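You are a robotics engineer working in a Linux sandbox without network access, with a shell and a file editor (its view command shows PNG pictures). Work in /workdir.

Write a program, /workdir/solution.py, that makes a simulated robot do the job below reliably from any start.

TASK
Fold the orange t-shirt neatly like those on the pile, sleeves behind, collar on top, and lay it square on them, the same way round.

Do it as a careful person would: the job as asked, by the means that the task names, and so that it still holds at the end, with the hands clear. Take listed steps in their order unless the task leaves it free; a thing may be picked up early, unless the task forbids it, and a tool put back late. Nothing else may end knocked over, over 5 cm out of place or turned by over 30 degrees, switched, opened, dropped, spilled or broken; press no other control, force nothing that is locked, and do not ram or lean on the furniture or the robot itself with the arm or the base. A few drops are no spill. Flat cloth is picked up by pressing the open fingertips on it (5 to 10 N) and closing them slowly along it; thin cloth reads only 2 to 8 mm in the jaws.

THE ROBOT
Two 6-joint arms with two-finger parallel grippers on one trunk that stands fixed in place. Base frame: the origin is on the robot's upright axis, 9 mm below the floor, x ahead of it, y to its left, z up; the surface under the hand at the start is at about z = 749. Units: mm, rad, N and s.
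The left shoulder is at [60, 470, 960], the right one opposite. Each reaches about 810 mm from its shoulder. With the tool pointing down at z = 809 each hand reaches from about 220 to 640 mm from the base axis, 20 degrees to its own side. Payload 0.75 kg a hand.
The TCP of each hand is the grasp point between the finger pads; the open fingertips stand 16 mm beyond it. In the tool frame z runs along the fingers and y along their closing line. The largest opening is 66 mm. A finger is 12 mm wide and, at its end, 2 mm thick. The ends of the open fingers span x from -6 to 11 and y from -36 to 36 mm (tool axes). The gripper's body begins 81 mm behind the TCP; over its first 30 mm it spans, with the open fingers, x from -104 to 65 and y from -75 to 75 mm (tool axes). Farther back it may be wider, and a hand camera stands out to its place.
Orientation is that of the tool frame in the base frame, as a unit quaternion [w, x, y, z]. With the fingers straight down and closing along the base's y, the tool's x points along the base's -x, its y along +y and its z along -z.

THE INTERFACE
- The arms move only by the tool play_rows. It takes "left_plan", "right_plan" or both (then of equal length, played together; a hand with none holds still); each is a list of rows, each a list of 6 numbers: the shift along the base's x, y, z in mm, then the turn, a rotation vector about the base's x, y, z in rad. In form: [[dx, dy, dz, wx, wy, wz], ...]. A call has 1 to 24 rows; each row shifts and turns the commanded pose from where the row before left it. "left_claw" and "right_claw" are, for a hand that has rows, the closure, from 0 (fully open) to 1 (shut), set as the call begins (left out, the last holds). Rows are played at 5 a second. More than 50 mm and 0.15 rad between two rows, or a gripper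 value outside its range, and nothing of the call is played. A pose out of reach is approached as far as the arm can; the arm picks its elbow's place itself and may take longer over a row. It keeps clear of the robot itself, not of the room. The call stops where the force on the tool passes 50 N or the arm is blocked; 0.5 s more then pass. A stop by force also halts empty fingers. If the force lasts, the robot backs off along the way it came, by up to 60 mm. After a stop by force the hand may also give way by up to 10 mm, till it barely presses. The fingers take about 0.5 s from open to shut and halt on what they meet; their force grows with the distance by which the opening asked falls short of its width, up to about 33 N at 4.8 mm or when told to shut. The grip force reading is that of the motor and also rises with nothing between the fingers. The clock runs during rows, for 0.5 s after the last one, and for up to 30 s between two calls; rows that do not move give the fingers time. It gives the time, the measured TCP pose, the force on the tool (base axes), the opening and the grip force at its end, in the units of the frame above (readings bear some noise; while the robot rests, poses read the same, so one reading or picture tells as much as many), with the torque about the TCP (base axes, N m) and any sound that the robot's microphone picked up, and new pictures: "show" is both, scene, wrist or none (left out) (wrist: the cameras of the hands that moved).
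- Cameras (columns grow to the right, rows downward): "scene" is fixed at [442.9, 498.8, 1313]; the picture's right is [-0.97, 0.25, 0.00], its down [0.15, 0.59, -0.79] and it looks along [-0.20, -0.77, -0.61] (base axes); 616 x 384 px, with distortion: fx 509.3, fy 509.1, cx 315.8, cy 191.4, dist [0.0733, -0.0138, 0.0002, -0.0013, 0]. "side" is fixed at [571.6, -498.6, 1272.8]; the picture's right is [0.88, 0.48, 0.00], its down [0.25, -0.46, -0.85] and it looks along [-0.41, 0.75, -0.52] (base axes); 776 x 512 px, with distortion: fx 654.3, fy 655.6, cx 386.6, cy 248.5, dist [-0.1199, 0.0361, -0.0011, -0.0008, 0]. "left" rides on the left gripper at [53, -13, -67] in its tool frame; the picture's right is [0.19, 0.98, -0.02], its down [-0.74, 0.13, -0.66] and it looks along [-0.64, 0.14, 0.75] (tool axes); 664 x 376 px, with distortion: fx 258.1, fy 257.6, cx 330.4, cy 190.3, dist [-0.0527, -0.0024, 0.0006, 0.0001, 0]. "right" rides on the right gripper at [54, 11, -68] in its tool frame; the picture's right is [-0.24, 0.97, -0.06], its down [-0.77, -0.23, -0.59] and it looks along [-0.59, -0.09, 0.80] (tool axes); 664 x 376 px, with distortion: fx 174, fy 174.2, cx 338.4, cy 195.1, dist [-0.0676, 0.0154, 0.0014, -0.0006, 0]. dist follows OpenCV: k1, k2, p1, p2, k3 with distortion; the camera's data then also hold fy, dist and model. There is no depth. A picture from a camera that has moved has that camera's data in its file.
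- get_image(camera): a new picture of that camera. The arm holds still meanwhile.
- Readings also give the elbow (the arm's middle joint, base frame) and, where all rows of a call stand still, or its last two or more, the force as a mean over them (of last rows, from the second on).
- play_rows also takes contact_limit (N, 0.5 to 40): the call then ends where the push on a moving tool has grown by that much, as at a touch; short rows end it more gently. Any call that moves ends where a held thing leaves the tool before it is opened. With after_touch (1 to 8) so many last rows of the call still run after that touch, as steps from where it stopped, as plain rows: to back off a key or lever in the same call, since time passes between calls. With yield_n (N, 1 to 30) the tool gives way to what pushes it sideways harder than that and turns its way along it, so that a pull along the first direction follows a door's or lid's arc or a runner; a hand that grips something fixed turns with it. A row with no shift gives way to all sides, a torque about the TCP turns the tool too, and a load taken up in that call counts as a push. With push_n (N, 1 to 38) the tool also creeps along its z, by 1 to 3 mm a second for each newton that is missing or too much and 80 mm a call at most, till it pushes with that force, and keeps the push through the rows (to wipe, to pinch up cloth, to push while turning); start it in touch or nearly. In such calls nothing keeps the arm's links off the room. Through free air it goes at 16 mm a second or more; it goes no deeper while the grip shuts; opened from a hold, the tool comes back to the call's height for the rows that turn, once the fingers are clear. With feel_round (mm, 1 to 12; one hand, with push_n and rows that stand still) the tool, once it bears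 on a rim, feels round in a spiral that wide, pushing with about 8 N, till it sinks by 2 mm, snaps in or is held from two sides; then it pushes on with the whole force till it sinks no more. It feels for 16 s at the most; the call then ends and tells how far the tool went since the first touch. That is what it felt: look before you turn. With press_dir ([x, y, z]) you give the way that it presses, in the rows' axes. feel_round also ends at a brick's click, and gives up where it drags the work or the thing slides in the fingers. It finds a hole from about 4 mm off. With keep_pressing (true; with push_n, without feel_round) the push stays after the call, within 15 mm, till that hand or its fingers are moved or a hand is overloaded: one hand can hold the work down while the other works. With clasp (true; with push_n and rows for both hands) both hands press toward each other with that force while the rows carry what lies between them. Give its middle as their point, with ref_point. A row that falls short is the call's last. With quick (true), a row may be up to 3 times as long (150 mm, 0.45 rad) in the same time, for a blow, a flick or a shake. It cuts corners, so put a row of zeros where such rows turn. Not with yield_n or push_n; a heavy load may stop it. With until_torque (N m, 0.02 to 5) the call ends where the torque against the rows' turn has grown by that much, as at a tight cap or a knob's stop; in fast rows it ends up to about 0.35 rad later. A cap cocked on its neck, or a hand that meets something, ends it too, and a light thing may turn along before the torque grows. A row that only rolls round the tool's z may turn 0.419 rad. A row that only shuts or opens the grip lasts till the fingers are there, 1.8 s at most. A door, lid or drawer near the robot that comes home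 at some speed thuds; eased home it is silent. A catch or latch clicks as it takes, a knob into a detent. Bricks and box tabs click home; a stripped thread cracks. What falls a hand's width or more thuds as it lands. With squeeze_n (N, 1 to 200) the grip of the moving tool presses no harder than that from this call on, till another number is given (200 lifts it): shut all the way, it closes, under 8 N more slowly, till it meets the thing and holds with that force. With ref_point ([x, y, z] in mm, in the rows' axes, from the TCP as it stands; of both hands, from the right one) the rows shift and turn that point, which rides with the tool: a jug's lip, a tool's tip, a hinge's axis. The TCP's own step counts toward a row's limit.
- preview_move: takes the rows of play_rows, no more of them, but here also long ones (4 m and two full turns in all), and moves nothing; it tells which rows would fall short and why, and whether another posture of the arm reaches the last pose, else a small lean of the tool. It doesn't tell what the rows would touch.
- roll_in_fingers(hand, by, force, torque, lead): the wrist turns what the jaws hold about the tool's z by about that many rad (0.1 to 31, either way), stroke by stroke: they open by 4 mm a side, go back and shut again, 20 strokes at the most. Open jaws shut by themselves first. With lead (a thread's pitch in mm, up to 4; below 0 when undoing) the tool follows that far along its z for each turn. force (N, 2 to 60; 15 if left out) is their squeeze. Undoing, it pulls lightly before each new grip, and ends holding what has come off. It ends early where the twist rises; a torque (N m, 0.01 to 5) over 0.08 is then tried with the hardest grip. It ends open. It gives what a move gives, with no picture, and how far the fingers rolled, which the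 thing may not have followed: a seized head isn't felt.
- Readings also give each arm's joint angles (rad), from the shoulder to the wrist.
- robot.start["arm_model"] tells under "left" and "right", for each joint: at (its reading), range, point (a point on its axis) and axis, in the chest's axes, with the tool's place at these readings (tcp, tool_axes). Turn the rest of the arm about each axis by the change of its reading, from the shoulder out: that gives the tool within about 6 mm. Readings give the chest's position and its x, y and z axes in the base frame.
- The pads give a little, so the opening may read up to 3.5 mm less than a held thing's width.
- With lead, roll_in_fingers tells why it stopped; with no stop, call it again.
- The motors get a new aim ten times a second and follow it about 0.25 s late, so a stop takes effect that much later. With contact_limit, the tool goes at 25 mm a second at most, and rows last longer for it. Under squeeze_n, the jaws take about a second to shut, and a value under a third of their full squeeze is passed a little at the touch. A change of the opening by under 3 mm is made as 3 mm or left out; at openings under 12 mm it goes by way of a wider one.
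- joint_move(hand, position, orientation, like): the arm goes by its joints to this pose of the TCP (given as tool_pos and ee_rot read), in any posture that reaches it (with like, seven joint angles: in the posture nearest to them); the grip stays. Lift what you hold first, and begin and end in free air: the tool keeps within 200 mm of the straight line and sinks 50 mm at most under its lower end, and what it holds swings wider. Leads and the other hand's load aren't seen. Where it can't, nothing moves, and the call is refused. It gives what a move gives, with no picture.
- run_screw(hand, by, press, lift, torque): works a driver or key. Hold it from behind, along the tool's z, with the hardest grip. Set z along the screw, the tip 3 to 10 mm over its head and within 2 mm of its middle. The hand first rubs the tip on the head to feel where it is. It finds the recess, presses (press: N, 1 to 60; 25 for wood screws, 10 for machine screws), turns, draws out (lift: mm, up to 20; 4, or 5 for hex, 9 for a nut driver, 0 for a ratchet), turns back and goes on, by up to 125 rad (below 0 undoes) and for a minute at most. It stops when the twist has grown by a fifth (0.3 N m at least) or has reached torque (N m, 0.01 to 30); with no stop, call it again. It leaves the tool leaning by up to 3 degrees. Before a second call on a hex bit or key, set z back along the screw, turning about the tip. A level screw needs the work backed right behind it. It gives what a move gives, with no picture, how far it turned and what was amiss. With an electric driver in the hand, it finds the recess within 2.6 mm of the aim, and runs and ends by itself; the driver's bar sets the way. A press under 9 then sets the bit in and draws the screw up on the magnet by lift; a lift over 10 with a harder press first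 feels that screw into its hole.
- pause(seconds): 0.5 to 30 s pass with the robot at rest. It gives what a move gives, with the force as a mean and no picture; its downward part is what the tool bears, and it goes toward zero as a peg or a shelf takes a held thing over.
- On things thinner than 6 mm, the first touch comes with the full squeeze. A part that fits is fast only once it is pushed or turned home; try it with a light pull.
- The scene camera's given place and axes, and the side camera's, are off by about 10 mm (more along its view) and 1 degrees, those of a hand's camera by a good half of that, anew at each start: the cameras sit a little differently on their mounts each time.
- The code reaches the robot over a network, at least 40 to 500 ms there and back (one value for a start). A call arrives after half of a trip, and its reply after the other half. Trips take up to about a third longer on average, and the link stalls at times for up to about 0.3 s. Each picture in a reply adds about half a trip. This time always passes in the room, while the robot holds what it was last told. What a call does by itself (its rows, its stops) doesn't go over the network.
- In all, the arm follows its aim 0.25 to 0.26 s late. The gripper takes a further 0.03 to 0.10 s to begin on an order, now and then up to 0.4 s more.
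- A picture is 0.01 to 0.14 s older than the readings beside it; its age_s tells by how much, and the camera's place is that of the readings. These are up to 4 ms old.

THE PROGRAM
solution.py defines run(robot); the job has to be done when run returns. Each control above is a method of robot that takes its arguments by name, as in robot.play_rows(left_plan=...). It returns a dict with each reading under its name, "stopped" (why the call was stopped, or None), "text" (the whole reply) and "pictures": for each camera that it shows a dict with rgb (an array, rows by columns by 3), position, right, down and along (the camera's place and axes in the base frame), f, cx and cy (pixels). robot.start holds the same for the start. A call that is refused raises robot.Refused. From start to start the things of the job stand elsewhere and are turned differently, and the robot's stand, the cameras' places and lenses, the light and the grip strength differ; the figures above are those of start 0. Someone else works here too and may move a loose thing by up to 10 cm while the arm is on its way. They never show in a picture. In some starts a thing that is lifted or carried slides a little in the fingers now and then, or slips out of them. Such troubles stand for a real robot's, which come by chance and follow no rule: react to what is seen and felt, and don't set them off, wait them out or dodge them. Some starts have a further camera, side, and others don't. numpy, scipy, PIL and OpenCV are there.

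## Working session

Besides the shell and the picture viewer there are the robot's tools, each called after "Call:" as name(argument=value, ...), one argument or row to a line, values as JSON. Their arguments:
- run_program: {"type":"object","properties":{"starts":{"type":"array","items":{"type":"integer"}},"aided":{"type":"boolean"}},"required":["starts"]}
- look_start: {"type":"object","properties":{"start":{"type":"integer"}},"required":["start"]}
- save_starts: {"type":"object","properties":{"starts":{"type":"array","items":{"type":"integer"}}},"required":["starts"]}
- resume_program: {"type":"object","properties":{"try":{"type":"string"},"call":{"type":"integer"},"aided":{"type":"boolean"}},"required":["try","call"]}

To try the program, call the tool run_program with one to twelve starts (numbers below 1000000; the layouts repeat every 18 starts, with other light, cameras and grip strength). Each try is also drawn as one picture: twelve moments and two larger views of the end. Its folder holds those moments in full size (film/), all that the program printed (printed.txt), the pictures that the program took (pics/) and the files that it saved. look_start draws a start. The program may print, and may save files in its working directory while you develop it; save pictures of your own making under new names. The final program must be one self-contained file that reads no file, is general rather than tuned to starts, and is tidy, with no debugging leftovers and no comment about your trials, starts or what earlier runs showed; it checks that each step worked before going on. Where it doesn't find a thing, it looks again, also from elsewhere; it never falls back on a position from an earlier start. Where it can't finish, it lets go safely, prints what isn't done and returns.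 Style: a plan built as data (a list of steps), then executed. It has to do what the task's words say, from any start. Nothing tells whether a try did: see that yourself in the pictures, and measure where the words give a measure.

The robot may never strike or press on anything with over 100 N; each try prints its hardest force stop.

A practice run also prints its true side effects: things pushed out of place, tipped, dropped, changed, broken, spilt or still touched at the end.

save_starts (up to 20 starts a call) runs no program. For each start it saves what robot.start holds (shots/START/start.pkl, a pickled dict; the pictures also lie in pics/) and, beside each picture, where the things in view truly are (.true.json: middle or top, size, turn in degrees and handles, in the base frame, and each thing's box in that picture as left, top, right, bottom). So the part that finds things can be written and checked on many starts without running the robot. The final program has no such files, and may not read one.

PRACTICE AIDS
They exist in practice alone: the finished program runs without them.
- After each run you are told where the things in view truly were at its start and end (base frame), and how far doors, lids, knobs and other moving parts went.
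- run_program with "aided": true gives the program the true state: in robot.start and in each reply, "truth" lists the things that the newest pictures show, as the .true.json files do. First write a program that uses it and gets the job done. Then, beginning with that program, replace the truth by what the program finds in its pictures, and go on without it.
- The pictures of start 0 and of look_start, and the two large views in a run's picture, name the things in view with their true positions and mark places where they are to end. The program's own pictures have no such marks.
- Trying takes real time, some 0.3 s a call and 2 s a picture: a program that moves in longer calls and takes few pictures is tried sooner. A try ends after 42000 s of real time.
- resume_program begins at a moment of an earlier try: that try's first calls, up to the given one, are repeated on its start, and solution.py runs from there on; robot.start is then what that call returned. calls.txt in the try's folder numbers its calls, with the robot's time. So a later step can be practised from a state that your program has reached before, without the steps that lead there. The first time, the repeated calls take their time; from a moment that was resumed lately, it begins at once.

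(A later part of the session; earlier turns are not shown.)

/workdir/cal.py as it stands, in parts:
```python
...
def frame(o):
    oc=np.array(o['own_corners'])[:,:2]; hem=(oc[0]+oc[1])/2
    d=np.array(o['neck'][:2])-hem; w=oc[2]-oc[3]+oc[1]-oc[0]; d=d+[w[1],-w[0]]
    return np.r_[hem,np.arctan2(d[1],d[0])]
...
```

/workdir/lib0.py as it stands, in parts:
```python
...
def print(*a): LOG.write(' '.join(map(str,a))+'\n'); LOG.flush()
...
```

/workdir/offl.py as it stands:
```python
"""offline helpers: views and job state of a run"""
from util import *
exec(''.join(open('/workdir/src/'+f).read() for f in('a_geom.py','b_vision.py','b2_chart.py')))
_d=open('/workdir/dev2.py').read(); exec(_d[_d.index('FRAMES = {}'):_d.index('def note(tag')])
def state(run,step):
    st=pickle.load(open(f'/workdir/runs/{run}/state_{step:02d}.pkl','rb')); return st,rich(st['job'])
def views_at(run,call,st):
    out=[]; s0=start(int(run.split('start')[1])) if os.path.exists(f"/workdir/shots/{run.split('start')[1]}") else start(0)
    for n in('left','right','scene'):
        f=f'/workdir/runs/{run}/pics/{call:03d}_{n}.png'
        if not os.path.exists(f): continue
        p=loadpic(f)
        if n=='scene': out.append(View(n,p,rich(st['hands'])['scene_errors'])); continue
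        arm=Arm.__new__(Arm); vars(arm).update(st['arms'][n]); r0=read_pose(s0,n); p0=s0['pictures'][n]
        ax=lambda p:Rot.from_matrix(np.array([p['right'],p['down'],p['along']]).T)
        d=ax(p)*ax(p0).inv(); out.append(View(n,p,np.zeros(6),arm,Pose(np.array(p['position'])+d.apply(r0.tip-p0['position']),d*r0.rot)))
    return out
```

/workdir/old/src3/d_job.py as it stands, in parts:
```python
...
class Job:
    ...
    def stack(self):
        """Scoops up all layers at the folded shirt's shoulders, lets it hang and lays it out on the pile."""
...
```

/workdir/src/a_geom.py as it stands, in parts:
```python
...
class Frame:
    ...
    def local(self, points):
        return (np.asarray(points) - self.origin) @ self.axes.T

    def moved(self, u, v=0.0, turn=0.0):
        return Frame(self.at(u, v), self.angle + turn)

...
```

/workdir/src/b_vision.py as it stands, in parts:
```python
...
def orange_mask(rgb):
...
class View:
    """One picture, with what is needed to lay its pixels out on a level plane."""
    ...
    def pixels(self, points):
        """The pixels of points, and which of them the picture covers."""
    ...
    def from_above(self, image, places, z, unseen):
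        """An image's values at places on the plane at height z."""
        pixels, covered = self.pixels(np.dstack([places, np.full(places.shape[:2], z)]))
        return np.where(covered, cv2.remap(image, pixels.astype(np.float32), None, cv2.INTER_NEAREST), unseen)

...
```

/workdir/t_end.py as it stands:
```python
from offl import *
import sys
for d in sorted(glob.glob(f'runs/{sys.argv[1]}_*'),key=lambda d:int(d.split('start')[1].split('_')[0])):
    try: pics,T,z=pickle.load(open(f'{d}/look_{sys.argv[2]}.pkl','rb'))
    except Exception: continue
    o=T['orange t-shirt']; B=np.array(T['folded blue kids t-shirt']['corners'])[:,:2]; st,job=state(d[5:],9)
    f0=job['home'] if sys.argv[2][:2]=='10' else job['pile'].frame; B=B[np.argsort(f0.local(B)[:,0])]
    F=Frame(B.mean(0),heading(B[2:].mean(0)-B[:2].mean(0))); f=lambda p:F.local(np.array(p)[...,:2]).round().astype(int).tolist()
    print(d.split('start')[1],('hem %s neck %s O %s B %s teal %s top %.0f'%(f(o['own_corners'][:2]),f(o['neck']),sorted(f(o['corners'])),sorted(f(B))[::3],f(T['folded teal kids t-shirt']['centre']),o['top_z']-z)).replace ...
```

Call:
run_program(
  starts=[34,20,21,22,24,29,30,32,33,27,31,35],
  aided=true,
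)

```text
start 34: the program ran to its end; ended at 230 s after 92 calls; force stops 0; side effects: kid pile was pushed out of place; picture: runs/043_start34/film.png
truly, at the start (base frame, mm): orange t-shirt middle [455.0, -81.0, 740.0], its own corners (two of the hem, then the upper outer ends) [[205.0, -218.0, 740.0], [245.0, 112.0, 740.0], [599.0, 155.0, 740.0], [538.0, -346.0, 741.0]], the middle of its top edge [656.0, -106.0, 739.0], 100% lying open; folded blue kids t-shirt middle [384.0, -523.0, 768.0]; folded teal kids t-shirt middle [379.0, -516.0, 748.0]
truly, at the end (base frame, mm): orange t-shirt middle [360.0, -87.0, 784.0], its own corners (two of the hem, then the upper outer ends) [[427.0, -23.0, 760.0], [444.0, -49.0, 760.0], [350.0, -147.0, 783.0], [291.0, -50.0, 777.0]], the middle of its top edge [432.0, -54.0, 800.0], 26% lying open; folded blue kids t-shirt middle [350.0, -105.0, 767.0]; folded teal kids t-shirt middle [348.0, -103.0, 746.0]
Could not fold the shirt in half on the pile: its size or edges are 49 mm off the pile's.
Not done: fold the shirt in half on the pile; slide the pile back to its place.

start 20: the program ran to its end; ended at 208 s after 89 calls; force stops 0; side effects: none; picture: runs/043_start20/film.png
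truly, at the start (base frame, mm): orange t-shirt middle [434.0, 71.0, 735.0], its own corners (two of the hem, then the upper outer ends) [[217.0, -114.0, 735.0], [190.0, 218.0, 735.0], [528.0, 331.0, 736.0], [569.0, -172.0, 736.0]], the middle of its top edge [636.0, 87.0, 734.0], 100% lying open; folded blue kids t-shirt middle [395.0, -358.0, 763.0]; folded teal kids t-shirt middle [387.0, -355.0, 743.0]
truly, at the end (base frame, mm): orange t-shirt middle [391.0, -359.0, 782.0], its own corners (two of the hem, then the upper outer ends) [[477.0, -311.0, 783.0], [481.0, -339.0, 785.0], [424.0, -428.0, 780.0], [336.0, -344.0, 787.0]], the middle of its top edge [492.0, -311.0, 778.0], 27% lying open; folded blue kids t-shirt middle [411.0, -352.0, 761.0]; folded teal kids t-shirt middle [407.0, -350.0, 742.0]
The orange shirt lies folded on the pile.

start 21: the program ran to its end; ended at 204 s after 89 calls; force stops 0; side effects: none; picture: runs/043_start21/film.png
truly, at the start (base frame, mm): orange t-shirt middle [443.0, 148.0, 750.0], its own corners (two of the hem, then the upper outer ends) [[209.0, -16.0, 749.0], [213.0, 317.0, 750.0], [560.0, 399.0, 750.0], [555.0, -106.0, 750.0]], the middle of its top edge [645.0, 146.0, 749.0], 100% lying open; folded blue kids t-shirt middle [487.0, -297.0, 778.0]; folded teal kids t-shirt middle [479.0, -294.0, 757.0]
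truly, at the end (base frame, mm): orange t-shirt middle [468.0, -297.0, 796.0], its own corners (two of the hem, then the upper outer ends) [[557.0, -249.0, 798.0], [564.0, -280.0, 798.0], [502.0, -363.0, 795.0], [384.0, -232.0, 767.0]], the middle of its top edge [567.0, -247.0, 799.0], 27% lying open; folded blue kids t-shirt middle [487.0, -283.0, 775.0]; folded teal kids t-shirt middle [485.0, -279.0, 756.0]
truly, parts that move: socket switch turns from -7 (shut) to 7 (open) degrees: -7 at the start, -7 to -7 on the way, -7 at the end; second socket switch turns from -7 (shut) to 7 (open) degrees: 7 at the start, 7 to 7 on the way, 7 at the end
The orange shirt lies folded on the pile.

start 22: the program ran to its end; ended at 207 s after 91 calls; force stops 0; side effects: kid pile was pushed out of place; picture: runs/043_start22/film.png
truly, at the start (base frame, mm): orange t-shirt middle [419.0, 124.0, 732.0], its own corners (two of the hem, then the upper outer ends) [[185.0, -38.0, 732.0], [190.0, 295.0, 732.0], [538.0, 375.0, 733.0], [530.0, -130.0, 733.0]], the middle of its top edge [622.0, 121.0, 732.0], 100% lying open; folded blue kids t-shirt middle [522.0, -335.0, 760.0]; folded teal kids t-shirt middle [515.0, -329.0, 740.0]
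truly, at the end (base frame, mm): orange t-shirt middle [336.0, -111.0, 777.0], its own corners (two of the hem, then the upper outer ends) [[401.0, -53.0, 779.0], [426.0, -91.0, 782.0], [392.0, -181.0, 773.0], [267.0, -75.0, 773.0]], the middle of its top edge [429.0, -42.0, 772.0], 31% lying open; folded blue kids t-shirt middle [351.0, -98.0, 757.0]; folded teal kids t-shirt middle [347.0, -96.0, 739.0]
truly, parts that move: socket switch turns from -7 (shut) to 7 (open) degrees: -7 at the start, -7 to -7 on the way, -7 at the end; second socket switch turns from -7 (shut) to 7 (open) degrees: 7 at the start, 7 to 7 on the way, 7 at the end
Could not fold the shirt in half on the pile: its size or edges are 28 mm off the pile's.
Not done: fold the shirt in half on the pile; slide the pile back to its place.

start 24: the program ran to its end; ended at 208 s after 91 calls; force stops 0; side effects: none; picture: runs/043_start24/film.png
truly, at the start (base frame, mm): orange t-shirt middle [437.0, 25.0, 751.0], its own corners (two of the hem, then the upper outer ends) [[194.0, -126.0, 750.0], [216.0, 206.0, 751.0], [567.0, 269.0, 751.0], [534.0, -234.0, 751.0]], the middle of its top edge [639.0, 12.0, 750.0], 100% lying open
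truly, at the end (base frame, mm): orange t-shirt middle [406.0, -429.0, 795.0], its own corners (two of the hem, then the upper outer ends) [[445.0, -337.0, 804.0], [469.0, -347.0, 805.0], [444.0, -453.0, 792.0], [319.0, -406.0, 792.0]], the middle of its top edge [455.0, -339.0, 809.0], 27% lying open; folded blue kids t-shirt middle [425.0, -405.0, 774.0]; folded teal kids t-shirt middle [418.0, -410.0, 757.0]
The orange shirt lies folded on the pile.

start 29: the program ran to its end; ended at 233 s after 99 calls; force stops 0; side effects: none; picture: runs/043_start29/film.png
truly, at the start (base frame, mm): orange t-shirt middle [486.0, 125.0, 735.0], its own corners (two of the hem, then the upper outer ends) [[279.0, -72.0, 734.0], [234.0, 258.0, 734.0], [565.0, 391.0, 735.0], [634.0, -109.0, 735.0]], the middle of its top edge [687.0, 153.0, 734.0], 100% lying open; folded blue kids t-shirt middle [461.0, -283.0, 762.0]; folded teal kids t-shirt middle [454.0, -278.0, 742.0]
truly, at the end (base frame, mm): orange t-shirt middle [440.0, -274.0, 782.0], its own corners (two of the hem, then the upper outer ends) [[526.0, -236.0, 782.0], [523.0, -264.0, 782.0], [453.0, -376.0, 770.0], [404.0, -222.0, 780.0]], the middle of its top edge [557.0, -260.0, 775.0], 28% lying open; folded blue kids t-shirt middle [455.0, -281.0, 761.0]; folded teal kids t-shirt middle [452.0, -276.0, 742.0]
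The orange shirt lies folded on the pile.

start 30: the program ran to its end; ended at 224 s after 98 calls; force stops 0; side effects: none; picture: runs/043_start30/film.png
truly, at the start (base frame, mm): orange t-shirt middle [491.0, -32.0, 738.0], its own corners (two of the hem, then the upper outer ends) [[326.0, -266.0, 737.0], [217.0, 49.0, 738.0], [517.0, 244.0, 739.0], [681.0, -233.0, 739.0]], the middle of its top edge [682.0, 34.0, 737.0], 100% lying open; folded blue kids t-shirt middle [355.0, -532.0, 766.0]; folded teal kids t-shirt middle [352.0, -524.0, 745.0]
truly, at the end (base frame, mm): orange t-shirt middle [346.0, -516.0, 785.0], its own corners (two of the hem, then the upper outer ends) [[438.0, -533.0, 788.0], [434.0, -560.0, 788.0], [362.0, -530.0, 774.0], [381.0, -483.0, 777.0]], the middle of its top edge [443.0, -571.0, 788.0], 28% lying open; folded blue kids t-shirt middle [365.0, -533.0, 764.0]; folded teal kids t-shirt middle [363.0, -528.0, 745.0]
The orange shirt lies folded on the pile.

start 32: the program ran to its end; ended at 197 s after 95 calls; force stops 0; side effects: none; picture: runs/043_start32/film.png
truly, at the start (base frame, mm): orange t-shirt middle [468.0, 156.0, 744.0], its own corners (two of the hem, then the upper outer ends) [[334.0, -96.0, 743.0], [186.0, 202.0, 744.0], [458.0, 433.0, 744.0], [683.0, -19.0, 744.0]], the middle of its top edge [649.0, 246.0, 743.0], 100% lying open; folded blue kids t-shirt middle [450.0, -352.0, 772.0]; folded teal kids t-shirt middle [447.0, -345.0, 751.0]
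truly, at the end (base frame, mm): orange t-shirt middle [425.0, -341.0, 792.0], its own corners (two of the hem, then the upper outer ends) [[516.0, -368.0, 792.0], [501.0, -393.0, 796.0], [403.0, -418.0, 788.0], [448.0, -282.0, 788.0]], the middle of its top edge [527.0, -390.0, 786.0], 28% lying open; folded blue kids t-shirt middle [448.0, -346.0, 769.0]; folded teal kids t-shirt middle [447.0, -340.0, 751.0]
The orange shirt lies folded on the pile.

start 33: the program ran to its end; ended at 229 s after 104 calls; force stops 0; side effects: none; picture: runs/043_start33/film.png
truly, at the start (base frame, mm): orange t-shirt middle [513.0, 162.0, 743.0], its own corners (two of the hem, then the upper outer ends) [[299.0, -28.0, 742.0], [265.0, 303.0, 743.0], [600.0, 425.0, 743.0], [653.0, -77.0, 743.0]], the middle of its top edge [714.0, 183.0, 742.0], 100% lying open
truly, at the end (base frame, mm): orange t-shirt middle [590.0, -303.0, 791.0], its own corners (two of the hem, then the upper outer ends) [[661.0, -241.0, 791.0], [674.0, -267.0, 795.0], [629.0, -350.0, 787.0], [540.0, -253.0, 789.0]], the middle of its top edge [671.0, -225.0, 790.0], 28% lying open; folded blue kids t-shirt middle [604.0, -287.0, 768.0]; folded teal kids t-shirt middle [600.0, -288.0, 750.0]
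truly, parts that move: second socket switch turns from -7 (shut) to 7 (open) degrees: 7 at the start, 7 to 7 on the way, 7 at the end; socket switch turns from -7 (shut) to 7 (open) degrees: -7 at the start, -7 to -7 on the way, -7 at the end
The orange shirt lies folded on the pile.

start 27: the program ran to its end; ended at 267 s after 95 calls; force stops 0; side effects: none; picture: runs/043_start27/film.png
truly, at the start (base frame, mm): orange t-shirt middle [458.0, 109.0, 745.0], its own corners (two of the hem, then the upper outer ends) [[212.0, -35.0, 745.0], [243.0, 297.0, 745.0], [596.0, 349.0, 746.0], [548.0, -153.0, 746.0]], the middle of its top edge [660.0, 90.0, 745.0], 100% lying open
truly, at the end (base frame, mm): orange t-shirt middle [518.0, -313.0, 791.0], its own corners (two of the hem, then the upper outer ends) [[611.0, -341.0, 795.0], [597.0, -352.0, 800.0], [509.0, -362.0, 786.0], [502.0, -242.0, 794.0]], the middle of its top edge [626.0, -338.0, 794.0], 26% lying open; folded blue kids t-shirt middle [543.0, -321.0, 770.0]; folded teal kids t-shirt middle [545.0, -316.0, 752.0]
truly, parts that move: socket switch turns from -7 (shut) to 7 (open) degrees: -7 at the start, -7 to -7 on the way, -7 at the end; second socket switch turns from -7 (shut) to 7 (open) degrees: 7 at the start, 7 to 7 on the way, 7 at the end
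The orange shirt lies folded on the pile.

start 31: the program ran to its end; ended at 192 s after 90 calls; force stops 0; side effects: none; picture: runs/043_start31/film.png
truly, at the start (base frame, mm): orange t-shirt middle [496.0, 137.0, 746.0], its own corners (two of the hem, then the upper outer ends) [[262.0, -26.0, 745.0], [267.0, 307.0, 746.0], [615.0, 387.0, 746.0], [606.0, -117.0, 746.0]], the middle of its top edge [699.0, 134.0, 745.0], 100% lying open; folded blue kids t-shirt middle [406.0, -284.0, 774.0]; folded teal kids t-shirt middle [400.0, -278.0, 753.0]
truly, at the end (base frame, mm): orange t-shirt middle [390.0, -276.0, 793.0], its own corners (two of the hem, then the upper outer ends) [[493.0, -263.0, 794.0], [482.0, -294.0, 792.0], [412.0, -355.0, 789.0], [341.0, -201.0, 791.0]], the middle of its top edge [502.0, -270.0, 795.0], 27% lying open; folded blue kids t-shirt middle [407.0, -275.0, 771.0]; folded teal kids t-shirt middle [408.0, -270.0, 752.0]
The orange shirt lies folded on the pile.

start 35: the program ran to its end; ended at 255 s after 92 calls; force stops 0; side effects: none; picture: runs/043_start35/film.png
truly, at the start (base frame, mm): orange t-shirt middle [466.0, 27.0, 746.0], its own corners (two of the hem, then the upper outer ends) [[190.0, -47.0, 746.0], [308.0, 264.0, 746.0], [663.0, 222.0, 747.0], [484.0, -250.0, 747.0]], the middle of its top edge [655.0, -45.0, 746.0], 100% lying open; folded blue kids t-shirt middle [316.0, -423.0, 774.0]; folded teal kids t-shirt middle [311.0, -417.0, 754.0]
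truly, at the end (base frame, mm): orange t-shirt middle [305.0, -429.0, 795.0], its own corners (two of the hem, then the upper outer ends) [[395.0, -435.0, 799.0], [396.0, -451.0, 800.0], [307.0, -509.0, 793.0], [301.0, -367.0, 791.0]], the middle of its top edge [415.0, -435.0, 788.0], 26% lying open; folded blue kids t-shirt middle [327.0, -427.0, 772.0]; folded teal kids t-shirt middle [323.0, -422.0, 753.0]
truly, parts that move: socket switch turns from -7 (shut) to 7 (open) degrees: -7 at the start, -7 to -7 on the way, -7 at the end
The orange shirt lies folded on the pile.
```

```bash
cd /workdir && python t_end.py 043 9stacked; for t in 10returned 11pat1 11pat2; do python t_end.py 043 $t | awk '{printf "%s:%s ", $1,$NF}'; echo; done; ./rs 043 'stacked|TROUBLE' 140; python stk.py 043 9lifted:s,9drawn:s,9stacked:s,9stacked:r,11pat2:r 34,22,24,21,29,30,32,33
```

```text
20 hem [[89,10 80,-16]] neck [108,4] O [[-97,-86 -94,91 100,83 103,-78]] B [[-98,69 98,-93]] teal [9,4] top 79
21 hem [[91,2 85,-28]] neck [108,0] O [[-101,-94 -89,82 98,-87 98,84]] B [[-99,-69 101,93]] teal [12,6] top 80
22 hem [[80,3 77,-39]] neck [112,-4] O [[-100,-97 -90,101 98,-93 101,91]] B [[-98,-69 98,93]] teal [10,5] top 79
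24 hem [[84,17 86,-10]] neck [99,5] O [[-108,-80 -106,92 93,-85 100,80]] B [[-99,69 100,-93]] teal [5,5] top 83
27 hem [[85,-3 78,-15]] neck [103,4] O [[-109,-73 -93,91 93,-82 94,88]] B [[-98,-70 99,93]] teal [12,6] top 79
29 hem [[92,34 85,6]] neck [121,5] O [[-93,-67 -86,112 103,101 115,-76]] B [[-98,-70 99,93]] teal [11,7] top 74
30 hem [[81,35 88,5]] neck [106,-2] O [[-103,108 -99,-76 93,-83 94,100]] B [[-100,69 99,-93]] teal [9,5] top 76
31 hem [[99,13 88,-18]] neck [112,10] O [[-100,-83 -95,94 99,92 102,-83]] B [[-98,-70 99,93]] teal [13,6] top 80
32 hem [[84,11 84,-17]] neck [105,-4] O [[-100,-90 -93,96 98,86 102,-87]] B [[-99,70 100,93]] teal [9,6] top 74
33 hem [[87,-1 83,-30]] neck [110,2] O [[-104,-87 -96,90 94,98 105,-82]] B [[-98,69 101,93]] teal [10,4] top 75
34 hem [[122,22 121,-8]] neck [112,-4] O [[-47,109 -38,-92 112,93 118,-80]] B [[-94,-70 97,-91]] teal [12,3] top 85
35 hem [[82,-1 84,-18]] neck [105,-2] O [[-104,-84 -97,90 95,93 102,-85]] B [[-100,69 100,93]] teal [8,5] top 77
20:79 21:80 24:83 27:81 29:73 30:76 31:79 32:75 33:75 35:76 
20:79 21:75 22:78 24:81 27:77 29:72 30:75 31:80 32:72 33:74 34:84 35:77 
20:77 21:70 22:74 24:72 27:73 29:66 30:69 31:77 32:68 33:70 34:72 35:71 
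20 stacked (349,-95 35° 211x181) [-4.1 2.4] -0.2 9.5 @68
21 stacked (351,-98 36° 209x188) [-3.4 -6.6] -0.5 17 @68
22 stacked (343,-98 39° 217x201) [-4. 1.8] 0.9 28 @71
24 stacked (351,-96 34° 200x185) [-4.6 -0.9] 0.0 12 @70
27 stacked (353,-101 35° 204x178) [-4. 1.3] -1.6 9.2 @69|T check @74
29 stacked (341,-91 33° 210x186) [4. 6.7] -2.1 11 @78
30 stacked (347,-95 34° 212x188) [-3.7 6.5] -2.0 19 @76
31 stacked (346,-99 35° 212x190) [-4.7 2.5] -1.1 16 @69
32 stacked (353,-96 32° 210x187) [-4. -2.] -2.7 17 @74
33 stacked (354,-110 35° 216x190) [-2.2 -0.5] -0.4 19 @78|T check @83
34 stacked (365,-84 36° 174x209) [29 6.2] 1.1 49 @72
35 stacked (366,-103 35° 208x178) [-4.9 -1.8] -1.1 13 @71
```

View /workdir/v/m.png

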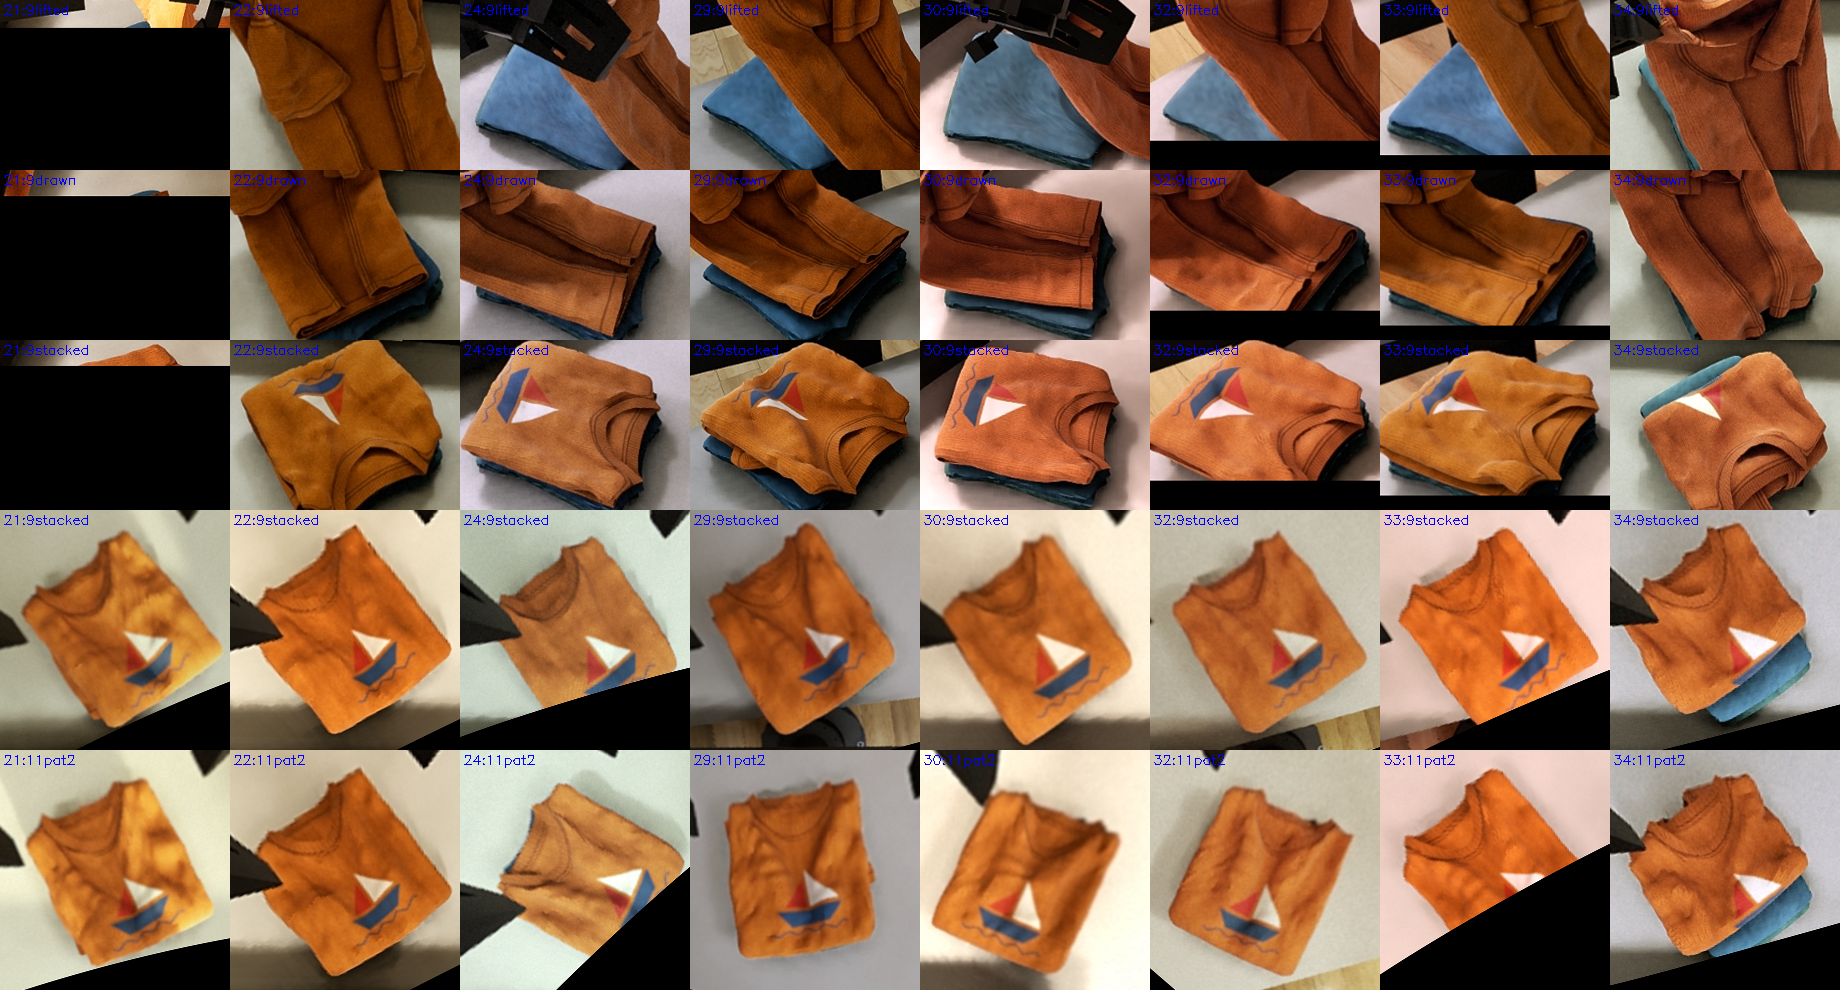

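```bash
cd /workdir && awk '/STEP slide the pile within/,/STEP pat/' runs/043_start34/log.txt | sed 's/rot \[[^]]*\] //; s/ q \[[^]]*\]//; s/ z \[[^]]*\]//' | cut -c1-260 | head -70
```

```text
# STEP slide the pile within reach of both hands @52 t137
53 swing<look_down<find_pil l t 141.7 aim [ 300.  280. 1037.] err [-0.4  2.4  3.6] Fz -2.8 w 65.6   747
53 swing<look_down<find_pil r t 141.7 aim [ 316. -507. 1047.] err [-0.   0.1  1.3] Fz 0.6 w 66.0   747
54 swing<look_down<find_pil l t 143.9 aim [ 300.  280. 1037.] err [-0.5  2.4  3.6] Fz -2.1 w 65.6   750
54 swing<look_down<find_pil r t 143.9 aim [ 317. -510. 1047.] err [-1.3  1.4  1. ] Fz -1.4 w 66.0   750
# pile Box(371,-518 -13.5° 212x178) 6.2 2.3 @54 t144
   TRUE orange t-shi {centre: [627,118,745],corners: [[523,-69,747],[853,177,739],[760,312,745],[432,84,744]],top_z: 768,own_corners: [[793,247,753],[810,230,754],[514,94,757],[566,30,766]],lies_open: 0.5,neck: [472,-7,739]}
   TRUE folded blue  {centre: [384,-523,768],corners: [[449,-634,774],[491,-453,775],[288,-431,771],[256,-567,770]],top_z: 778}
   TRUE folded teal  {centre: [379,-516,748],corners: [[439,-630,754],[489,-451,755],[288,-420,751],[250,-554,750]],top_z: 758}
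55 swing<hover<fetch_pile l t 146.8 aim [ 300.  280. 1037.] err [-0.5  2.4  3.6] Fz -2.6 w 65.6   752
55 swing<hover<fetch_pile r t 146.8 aim [ 376. -519.  842.] err [-1.6 -0.4  5.5] Fz 1.7 w 66.0   752
# moved? 0.0 0.0 @55 t147
56 fetch_pile<attempt r t 149.5 aim [ 376. -519.  756.] err [ 2.4 -2.   6.2] Fz 5.8 w 66.0   756
57 fetch_pile<attempt<execu r t 153.6 aim [346. -78. 756.] err [  6.9 -14.6   0.9] Fz 7.2 w 66.0   770
58 fetch_pile<attempt r t 155.0 aim [346. -78. 857.] err [ -1.5  -7.5 -13.9] Fz -3.1 w 66.0   775
59 swing<look_down<see_pile l t 157.1 aim [ 300.  280. 1037.] err [-0.5  2.4  3.6] Fz -2.1 w 65.6   780
59 swing<look_down<see_pile r t 157.1 aim [ 299. -131. 1047.] err [  1.1  -0.5 -11.6] Fz -3.5 w 66.0   780
# fetched Box(345,-106 35.4° 214x173) [-1.9 -6.9] -1.1 @59 t157
   TRUE orange t-shi {centre: [627,118,745],corners: [[523,-69,747],[853,177,739],[760,312,745],[432,84,744]],top_z: 768,own_corners: [[793,247,753],[810,230,754],[514,94,757],[566,30,766]],lies_open: 0.5,neck: [472,-7,739]}
   TRUE folded blue  {centre: [356,-100,766],corners: [[310,-221,770],[481,-124,760],[372,23,758],[225,-112,765]],top_z: 779}
   TRUE folded teal  {centre: [349,-102,747],corners: [[296,-226,750],[474,-131,738],[374,22,755],[215,-111,751]],top_z: 758}
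# STEP fold the shirt in half on the pile @59 t157
60 swing<hover<fold_onto_pi l t 162.9 aim [450.  75. 777.] err [-0.6  6.1 -1. ] Fz 1.2 w 44.4   785
60 swing<hover<fold_onto_pi r t 162.9 aim [540. -47. 777.] err [-6.6 -4.6 -5.9] Fz 0.7 w 44.0   785
# moved? 0.0 0.1 @60 t163
61 press<fold_onto_pile l t 165.2 aim [450.  75. 739.] err [ 2.5 -1.8  1.8] Fz 1.6 w 44.4   792
61 press<fold_onto_pile r t 165.2 aim [540. -47. 739.] err [0.9 2.3 2.3] Fz 6.1 w 44.0   792
62 press<fold_onto_pile l t 166.2 aim [450.  75. 735.] err [ 2.9 -1.9  5.6] Fz 8.2 w 44.8   804
63 press<fold_onto_pile r t 167.3 aim [540. -47. 737.] err [1.1 2.3 4. ] Fz 8.9 w 44.0   816
64 shift<pinch l t 169.2 aim [450.  75. 731.] err [ 4.1 -3.1  7.4] Fz 7.6 w 3.6   848
64 shift<pinch r t 169.2 aim [540. -47. 733.] err [5.3 1.7 5.6] Fz 8.3 w 3.6   848
   RISK right [541. -48. 745.] [  11.   51. -159.] True 17.6
   RISK right [541. -48. 782.] [  13.   56. -148.] True 16.7
65 haul<fold_onto_pile<atte l t 171.8 aim [398.  22. 928.] err [ -1.3   0.5 -15.2] Fz -3.2 w 3.4   889
65 haul<fold_onto_pile<atte r t 171.8 aim [ 488. -105.  928.] err [  0.8   6.5 -16.7] Fz -0.6 w 3.4   889
66 haul<fold_onto_pile<atte l t 174.2 aim [ 329.  -27. 1023.] err [ 2.8 -3.3 -4.1] Fz -3.6 w 3.4   928
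66 haul<fold_onto_pile<atte r t 174.2 aim [ 418. -154. 1023.] err [6.6 6.3 1.5] Fz 1.0 w 3.4   928
# lifted @66 t174
   TRUE orange t-shi {centre: [411,-49,878],corners: [[423,-161,1011],[579,-28,739],[474,97,742],[308,-12,1004]],top_z: 1049,own_corners: [[513,36,753],[532,20,755],[351,-39,963],[376,-16,921]],lies_open: 0.27,neck: [373,-100,1011]}
67 haul<fold_onto_pile<atte l t 178.7 aim [ 118. -177.  923.] err [ -3.   -0.8 -19. ] Fz -1.4 w 3.2   1007
67 haul<fold_onto_pile<atte r t 178.7 aim [ 208. -304.  923.] err [-6.8 -1.6 -0.8] Fz -2.6 w 3.4   1007
68 haul<fold_onto_pile<atte l t 180.5 aim [ 196. -122.  960.] err [ 0.  -2.  -3.9] Fz -0.9 w 3.2   1053
68 haul<fold_onto_pile<atte r t 180.5 aim [ 286. -248.  960.] err [-5.  -3.5  0.7] Fz -1.5 w 3.4   1053
# drawn @68 t180
   TRUE orange t-shi {centre: [299,-130,854],corners: [[279,-266,946],[469,-119,810],[362,18,799],[173,-107,945]],top_z: 983,own_corners: [[419,-35,773],[439,-52,769],[225,-133,904],[255,-114,867]],lies_open: 0.33,neck: [231,-201,953]}
69 haul<fold_onto_pile<atte l t 185.0 aim [365.  -1. 802.] err [-0.3 -0.9  6.6] Fz 2.4 w 3.4   1163
69 haul<fold_onto_pile<atte r t 185.0 aim [ 455. -128.  802.] err [-5.6 -4.5 -3.6] Fz 1.5 w 3.6   1163
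70 shift<fold_onto_pile l t 186.6 aim [365.  -1. 802.] err [-0.6 -1.2  5.7] Fz 1.3 w 20.4   1198
70 shift<fold_onto_pile r t 186.6 aim [ 455. -128.  802.] err [-4.6 -4.1 -3.9] Fz 1.7 w 20.4   1198
71 fold_onto_pile<attempt<e l t 188.4 aim [327.  39. 873.] err [  0.8   6.6 -10.8] Fz -4.3 w 20.4   1232
71 fold_onto_pile<attempt<e r t 188.4 aim [ 480. -177.  873.] err [ -6.   -1.4 -18. ] Fz -2.7 w 20.4   1232
72 swing<look_down<see_pile l t 192.2 aim [ 300.  280. 1037.] err [ 0.1 -2.  -1. ] Fz -2.7 w 66.0   1236
72 swing<look_down<see_pile r t 192.2 aim [ 300. -138. 1047.] err [  0.6  -1.  -10.4] Fz -3.3 w 66.0   1236
# stacked Box(365,-84 36.5° 174x209) [29.   6.2] 1.1 49.1 @72 t192
   TRUE orange t-shi {centre: [362,-86,789],corners: [[365,-209,801],[484,-108,784],[377,29,792],[239,-52,789]],top_z: 822,own_corners: [[427,-23,760],[444,-48,760],[348,-148,784],[293,-50,780]],lies_open: 0.25,neck: [434,-50,801]}
   TRUE folded blue  {centre: [350,-105,770],corners: [[306,-224,771],[473,-129,768],[362,15,780],[224,-111,765]],top_z: 801}
   TRUE folded teal  {centre: [349,-103,747],corners: [[295,-226,750],[474,-132,738],[372,22,755],[215,-111,751]],top_z: 758}
73 shift<let_go l t 194.2 aim [ 300.  280. 1037.] err [-0.1 -1.7 -0.8] Fz -2.3 w 66.0   1237
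74 shift<let_go r t 195.4 aim [ 300. -138. 1047.] err [ 1.3 -2.3 -8.7] Fz -2.4 w 66.0   1238
75 shift<let_go l t 196.4 aim [ 300.  280. 1037.] err [-0.1 -1.7 -0.8] Fz -2.5 w 66.0   1238
76 shift<let_go r t 197.5 aim [ 300. -138. 1047.] err [ 1.3 -2.3 -8.7] Fz -2.6 w 66.0   1239
# STEP pat @76 t198
```

```bash
cd /workdir && cat crop.py; ls runs/043_start34/pics | grep scene.png | tail -12
```

```text
"""crop.py COLS W files: crops each picture round the orange cloth"""
import sys,cv2,numpy as np,os
exec(open('/workdir/src/a_geom.py').read()+open('/workdir/src/b_vision.py').read())
cols,w=int(sys.argv[1]),int(sys.argv[2]); ims=[]
for f in sys.argv[3:]:
    im=cv2.imread(f); m=orange_mask(im[...,::-1])&(im[...,2]>2.6*im[...,0].astype(float)); l,n=ndimage.label(m)
    if n:
        m=l==np.bincount(l.ravel())[1:].argmax()+1; y,x=np.nonzero(m); cx,cy=(x.min()+x.max())/2,(y.min()+y.max())/2
        s=max(np.ptp(x),np.ptp(y)*4/3)*1.25+30
    else: cx,cy,s=im.shape[1]/2,im.shape[0]/2,im.shape[1]
    k=w/s; im=cv2.warpAffine(im,np.array([[k,0,w/2-k*cx],[0,k,w*3/8-k*cy]]),(w,w*3//4),flags=cv2.INTER_CUBIC)
    p=f.split('/'); cv2.putText(im,(p[-3].split('start')[1]+':' if len(p)>2 else '')+p[-1][:-4],(3,14),0,0.45,(255,0,0),2); ims.append(im)
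while len(ims)%cols: ims.append(ims[0]*0)
cv2.imwrite('/workdir/v/m.png',np.vstack([np.hstack(ims[i:i+cols]) for i in range(0,len(ims),cols)]))
062_scene.png
063_scene.png
064_scene.png
065_scene.png
070_scene.png
071_scene.png
078_scene.png
080_scene.png
081_scene.png
084_scene.png
095_scene.png
106_scene.png
```

```bash
cd /workdir && cat offl.py && cat > t_lat.py <<'E'
from offl import *
import sys,re
for run in sys.argv[1:]:
  for d in sorted(glob.glob(f'runs/{run}_*'),key=lambda d:int(d.split('start')[1].split('_')[0])):
    try: st,job=state(d[5:],9)
    except Exception: continue
    P=job['pile']; E=P.frame.moved(P.length/2); out=[]
    for t in ('8fetched','9lifted','9steep','9drawn','9stacked'):
        try: pics,T,z=pickle.load(open(f'{d}/look_{t}.pkl','rb'))
        except Exception: out.append(' '*17); continue
        o=T['orange t-shirt']; h=E.local(np.array(o['own_corners'])[:2,:2]).mean(0); n=E.local(o['neck'][:2])
        C=E.local(np.array(o['corners'])[:,:2]); C=C[np.argsort(C[:,0])]
        c=C[2:] if t!='9stacked' else C[:2]
        out.append('%4.0f,%3.0f c%3.0f n%3.0f'%(*h,c[:,1].mean(),n[1]))
    B=E.local(np.array(T['folded blue kids t-shirt']['corners'])[:,:2])
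    print(run,'%2s'%d.split('start')[1],'|'.join(out),'B %.0f top %.0f'%(B[:,1].mean(),T['folded blue kids t-shirt']['top_z']-z))
E
python t_lat.py 042 043
```

```text
"""offline helpers: views and job state of a run"""
from util import *
exec(''.join(open('/workdir/src/'+f).read() for f in('a_geom.py','b_vision.py','b2_chart.py')))
_d=open('/workdir/dev2.py').read(); exec(_d[_d.index('FRAMES = {}'):_d.index('def note(tag')])
def state(run,step):
    st=pickle.load(open(f'/workdir/runs/{run}/state_{step:02d}.pkl','rb')); return st,rich(st['job'])
def views_at(run,call,st):
    out=[]; s0=start(int(run.split('start')[1])) if os.path.exists(f"/workdir/shots/{run.split('start')[1]}") else start(0)
    for n in('left','right','scene'):
        f=f'/workdir/runs/{run}/pics/{call:03d}_{n}.png'
        if not os.path.exists(f): continue
        p=loadpic(f)
        if n=='scene': out.append(View(n,p,rich(st['hands'])['scene_errors'])); continue
        arm=Arm.__new__(Arm); vars(arm).update(st['arms'][n]); r0=read_pose(s0,n); p0=s0['pictures'][n]
        ax=lambda p:Rot.from_matrix(np.array([p['right'],p['down'],p['along']]).T)
        d=ax(p)*ax(p0).inv(); out.append(View(n,p,np.zeros(6),arm,Pose(np.array(p['position'])+d.apply(r0.tip-p0['position']),d*r0.rot)))
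    return out
042  0  457, -6 c -4 n  2| 117, 11 c 14 n  1|                 | -31, -8 c -8 n  3| -31, -9 c  1 n -0 B -3 top 41
042  3  462,-15 c-18 n  3| 115, 10 c  8 n -5|  40, 22 c 20 n -4| -40, 14 c 13 n  5| -39, 14 c 15 n -0 B -4 top 40
042  6  461, 18 c 17 n  7| 119, 12 c 12 n -6|  42, 27 c 23 n -8| -27,  9 c  6 n -5| -28,  9 c  2 n  1 B -5 top 42
042 19  454, 15 c 15 n 16| 114, 14 c 15 n  7|                 | -28,  2 c  1 n  1| -29,  4 c  7 n 10 B -3 top 41
042 23  458, 27 c 27 n 10| 117,  8 c 11 n -1|  41, 16 c 15 n -4| -44, 16 c 16 n  3| -41, 15 c 11 n  3 B -4 top 41
042 25  447,  2 c  4 n  8| 110,  9 c 12 n  1|                 | -35, -9 c -9 n -2| -35, -9 c  5 n  4 B -5 top 40
042 26  472, 16 c 20 n  8| 119, 11 c 15 n -4|  43, 23 c 23 n -6| -25,  9 c 14 n -4| -24,  9 c  3 n -3 B -10 top 36
042 27  466,-13 c -9 n 14| 115, 18 c 24 n 12|  41, 31 c 34 n 12| -42, 34 c 37 n 19| -41, 35 c 20 n 12 B 4 top 42
042 28  463,-22 c-21 n -8| 118, 26 c 28 n -3|                 | -25,  6 c  6 n -0| -25,  6 c 14 n  4 B -4 top 39
042 31  458,  8 c  7 n  8| 114,  3 c  3 n  2|  35, 15 c 19 n -1| -29, -0 c -0 n -1| -27, -1 c  2 n -0 B -5 top 41
042 34  470, 13 c 10 n  7| 117, 20 c 19 n -1|  37, 31 c 31 n -2| -25, 14 c 14 n  0| -25, 15 c 12 n  3 B -4 top 43
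042 35  459, 23 c 21 n 12| 117, 12 c 11 n -3|  42, 26 c 26 n -4| -42, 20 c 20 n  2| -43, 20 c 11 n -1 B -8 top 41
043 20  453, 14 c 13 n 15| 112,  6 c  6 n -1|                 | -28, -6 c -8 n  5| -29, -5 c  1 n  3 B -1 top 42
043 21  456,-24 c-23 n  3| 113,-13 c-10 n -6|                 | -30,-20 c-18 n  1| -30,-20 c -7 n -8 B -4 top 41
043 22  460,-21 c-18 n -1| 111, -9 c -5 n -7|                 | -37,-21 c-18 n -6| -37,-22 c -2 n -7 B -4 top 43
043 24  452, 28 c 25 n 11| 119, 16 c 13 n -3|                 | -26,  1 c -4 n -1| -25,  2 c  3 n  4 B -2 top 44
043 27  462, 14 c 18 n 19| 118,  4 c  8 n  8|                 | -28, -7 c -3 n 11| -29, -7 c 13 n  6 B 3 top 42
043 29  457,  2 c -6 n  5| 100, 35 c 30 n  7|                 | -31, 18 c 15 n  4| -29, 19 c 21 n  4 B -2 top 36
043 30  458,  2 c -0 n -2| 120, 24 c 26 n -9|                 | -23, 16 c 14 n -9| -23, 16 c 12 n -6 B -4 top 38
043 31  461,  5 c  4 n 13| 115, 10 c 10 n  4|                 | -26,-10 c-10 n  6| -25,-10 c  2 n  3 B -5 top 41
043 32  448, 10 c  7 n  2| 113, 13 c 12 n-11|                 | -31, -9 c-13 n -6| -29, -9 c -0 n-10 B -5 top 39
043 33  461, 25 c 28 n 17| 109, -8 c -5 n -4|                 | -31,-19 c-19 n -1| -31,-20 c -1 n -2 B -4 top 39
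043 34  465, 17 c 19 n  7| 115,  7 c 10 n-11|                 |  -2,  2 c  4 n-11|   7,  5 c  5 n -6 B -3 top 64
043 35  456, 25 c 21 n  9| 117, -1 c -3 n-13|                 | -28,-19 c-20 n-10| -28,-19 c -5 n-12 B -9 top 41
```

```bash
cd /workdir && cat > t_lv.py <<'E'
from offl import *
import sys
rows=[]
for r in sys.argv[2:]:
    pics,T,z=pickle.load(open(f'runs/{r}/look_{sys.argv[1]}.pkl','rb'))
    row=[]
    for n in('left','right'):
        V=View('',pics[n],np.zeros(6)); im=V.rgb[...,::-1].copy()
        for p in T['orange t-shirt']['own_corners'][:2]:
            q,_=V.pixels(np.array(p)); cv2.circle(im,tuple(int(x) for x in q),4,(0,255,0),-1)
        row.append(cv2.resize(im,(480,290)))
    rows.append(np.vstack(row))
cv2.imwrite('v/m.png',np.hstack(rows))
E
python t_lv.py 9lifted 042_start34 043_start29 043_start22 042_start31
```

```text
(no output)
```

View /workdir/v/m.png

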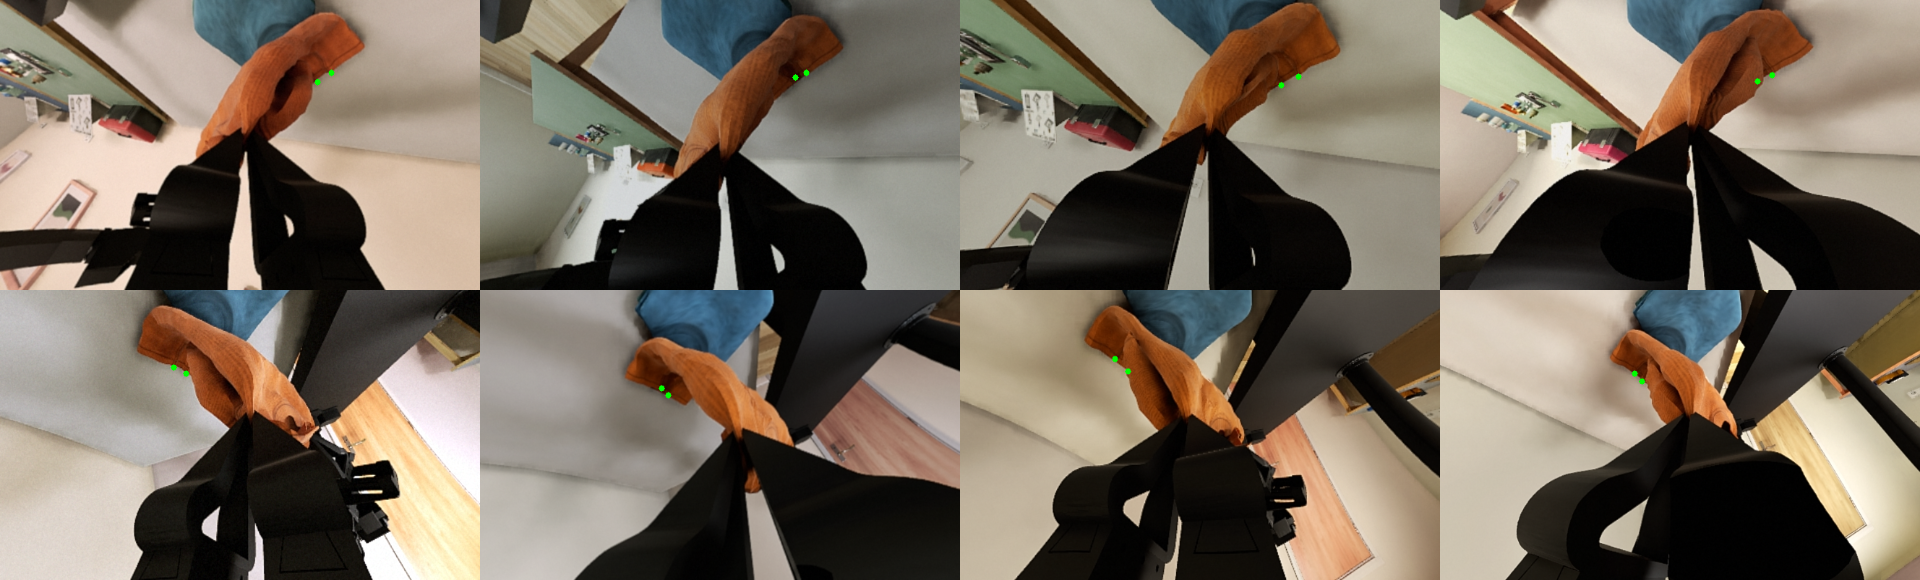

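```bash
cd /workdir && cat > t_lat2.py <<'E'
from offl import *
import sys,re
def measure(views,edge,table):
    u,v=np.meshgrid(np.arange(40,170,4.),np.arange(-170,171,2.),indexing='ij')
    places=edge.origin+np.stack([u,v],-1)@edge.axes
    cloth=np.min([view.from_above(orange_mask(view.rgb).astype(np.uint8),places,table+6,1) for view in views],axis=0)>0
    return cloth,u,v
errs=[];ims=[]
for run in sys.argv[1:]:
  for d in sorted(glob.glob(f'runs/{run}_*'),key=lambda d:int(d.split('start')[1].split('_')[0])):
    st,job=state(d[5:],9); P=job['pile']; E=P.frame.moved(P.length/2)
    pics,T,z=pickle.load(open(f'{d}/look_9lifted.pkl','rb'))
    o=T['orange t-shirt']; h=E.local(np.array(o['own_corners'])[:2,:2]).mean(0)
    C=E.local(np.array(o['corners'])[:,:2]); C=C[np.argsort(C[:,0])][2:]
    cloth,u,v=measure([View('',pics[n],np.zeros(6)) for n in('left','right')],E,z)
    rows=[(v[k][cloth[k]].min(),v[k][cloth[k]].max()) for k in range(len(u)) if 64<=u[k,0]<=92 and cloth[k].any()]
    lo,hi=np.median(rows,axis=0); errs.append((lo+hi)/2-C[:,1].mean()); ims.append(cv2.resize(cloth.astype('u1')*255,(256,99)))
    print(run,d.split('start')[1],'true',np.sort(C[:,1]).round(),'seen',lo,hi,'err %.0f'%errs[-1])
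print(np.mean(errs),np.std(errs)); cv2.imwrite('v/m.png',np.vstack([np.hstack(ims[i:i+6]) for i in range(0,len(ims),6)]))
E
python t_lat2.py 042 043
```

```text
042 0 true [-67.  95.] seen -170.0 92.0 err -53
042 3 true [-71.  86.] seen -170.0 129.0 err -28
042 6 true [-66.  90.] seen -66.0 84.0 err -3
042 19 true [-66.  96.] seen -170.0 92.0 err -54
042 23 true [-71.  92.] seen -170.0 170.0 err -11
042 25 true [-69.  93.] seen -170.0 170.0 err -12
042 26 true [-62.  92.] seen -170.0 92.0 err -54
042 27 true [-57. 105.] seen -60.0 94.0 err -7
042 28 true [-53. 110.] seen -58.0 106.0 err -4
042 31 true [-82.  87.] seen -78.0 170.0 err 43
042 34 true [-63. 102.] seen -170.0 170.0 err -19
042 35 true [-72.  94.] seen -66.0 170.0 err 41
043 20 true [-74.  85.] seen -74.0 170.0 err 42
043 21 true [-91.  71.] seen -158.0 122.0 err -8
043 22 true [-90.  80.] seen -170.0 170.0 err 5
043 24 true [-70.  96.] seen -170.0 168.0 err -14
043 27 true [-69.  85.] seen -62.0 76.0 err -1
043 29 true [-53. 113.] seen -57.0 170.0 err 26
043 30 true [-57. 108.] seen -58.0 102.0 err -4
043 31 true [-72.  91.] seen -71.0 170.0 err 40
043 32 true [-69.  93.] seen -67.0 166.0 err 38
043 33 true [-88.  78.] seen -170.0 170.0 err 5
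043 34 true [-72.  91.] seen -170.0 170.0 err -10
043 35 true [-82.  75.] seen -74.0 78.0 err 5
-1.4618841883768965 28.549966858793457
```

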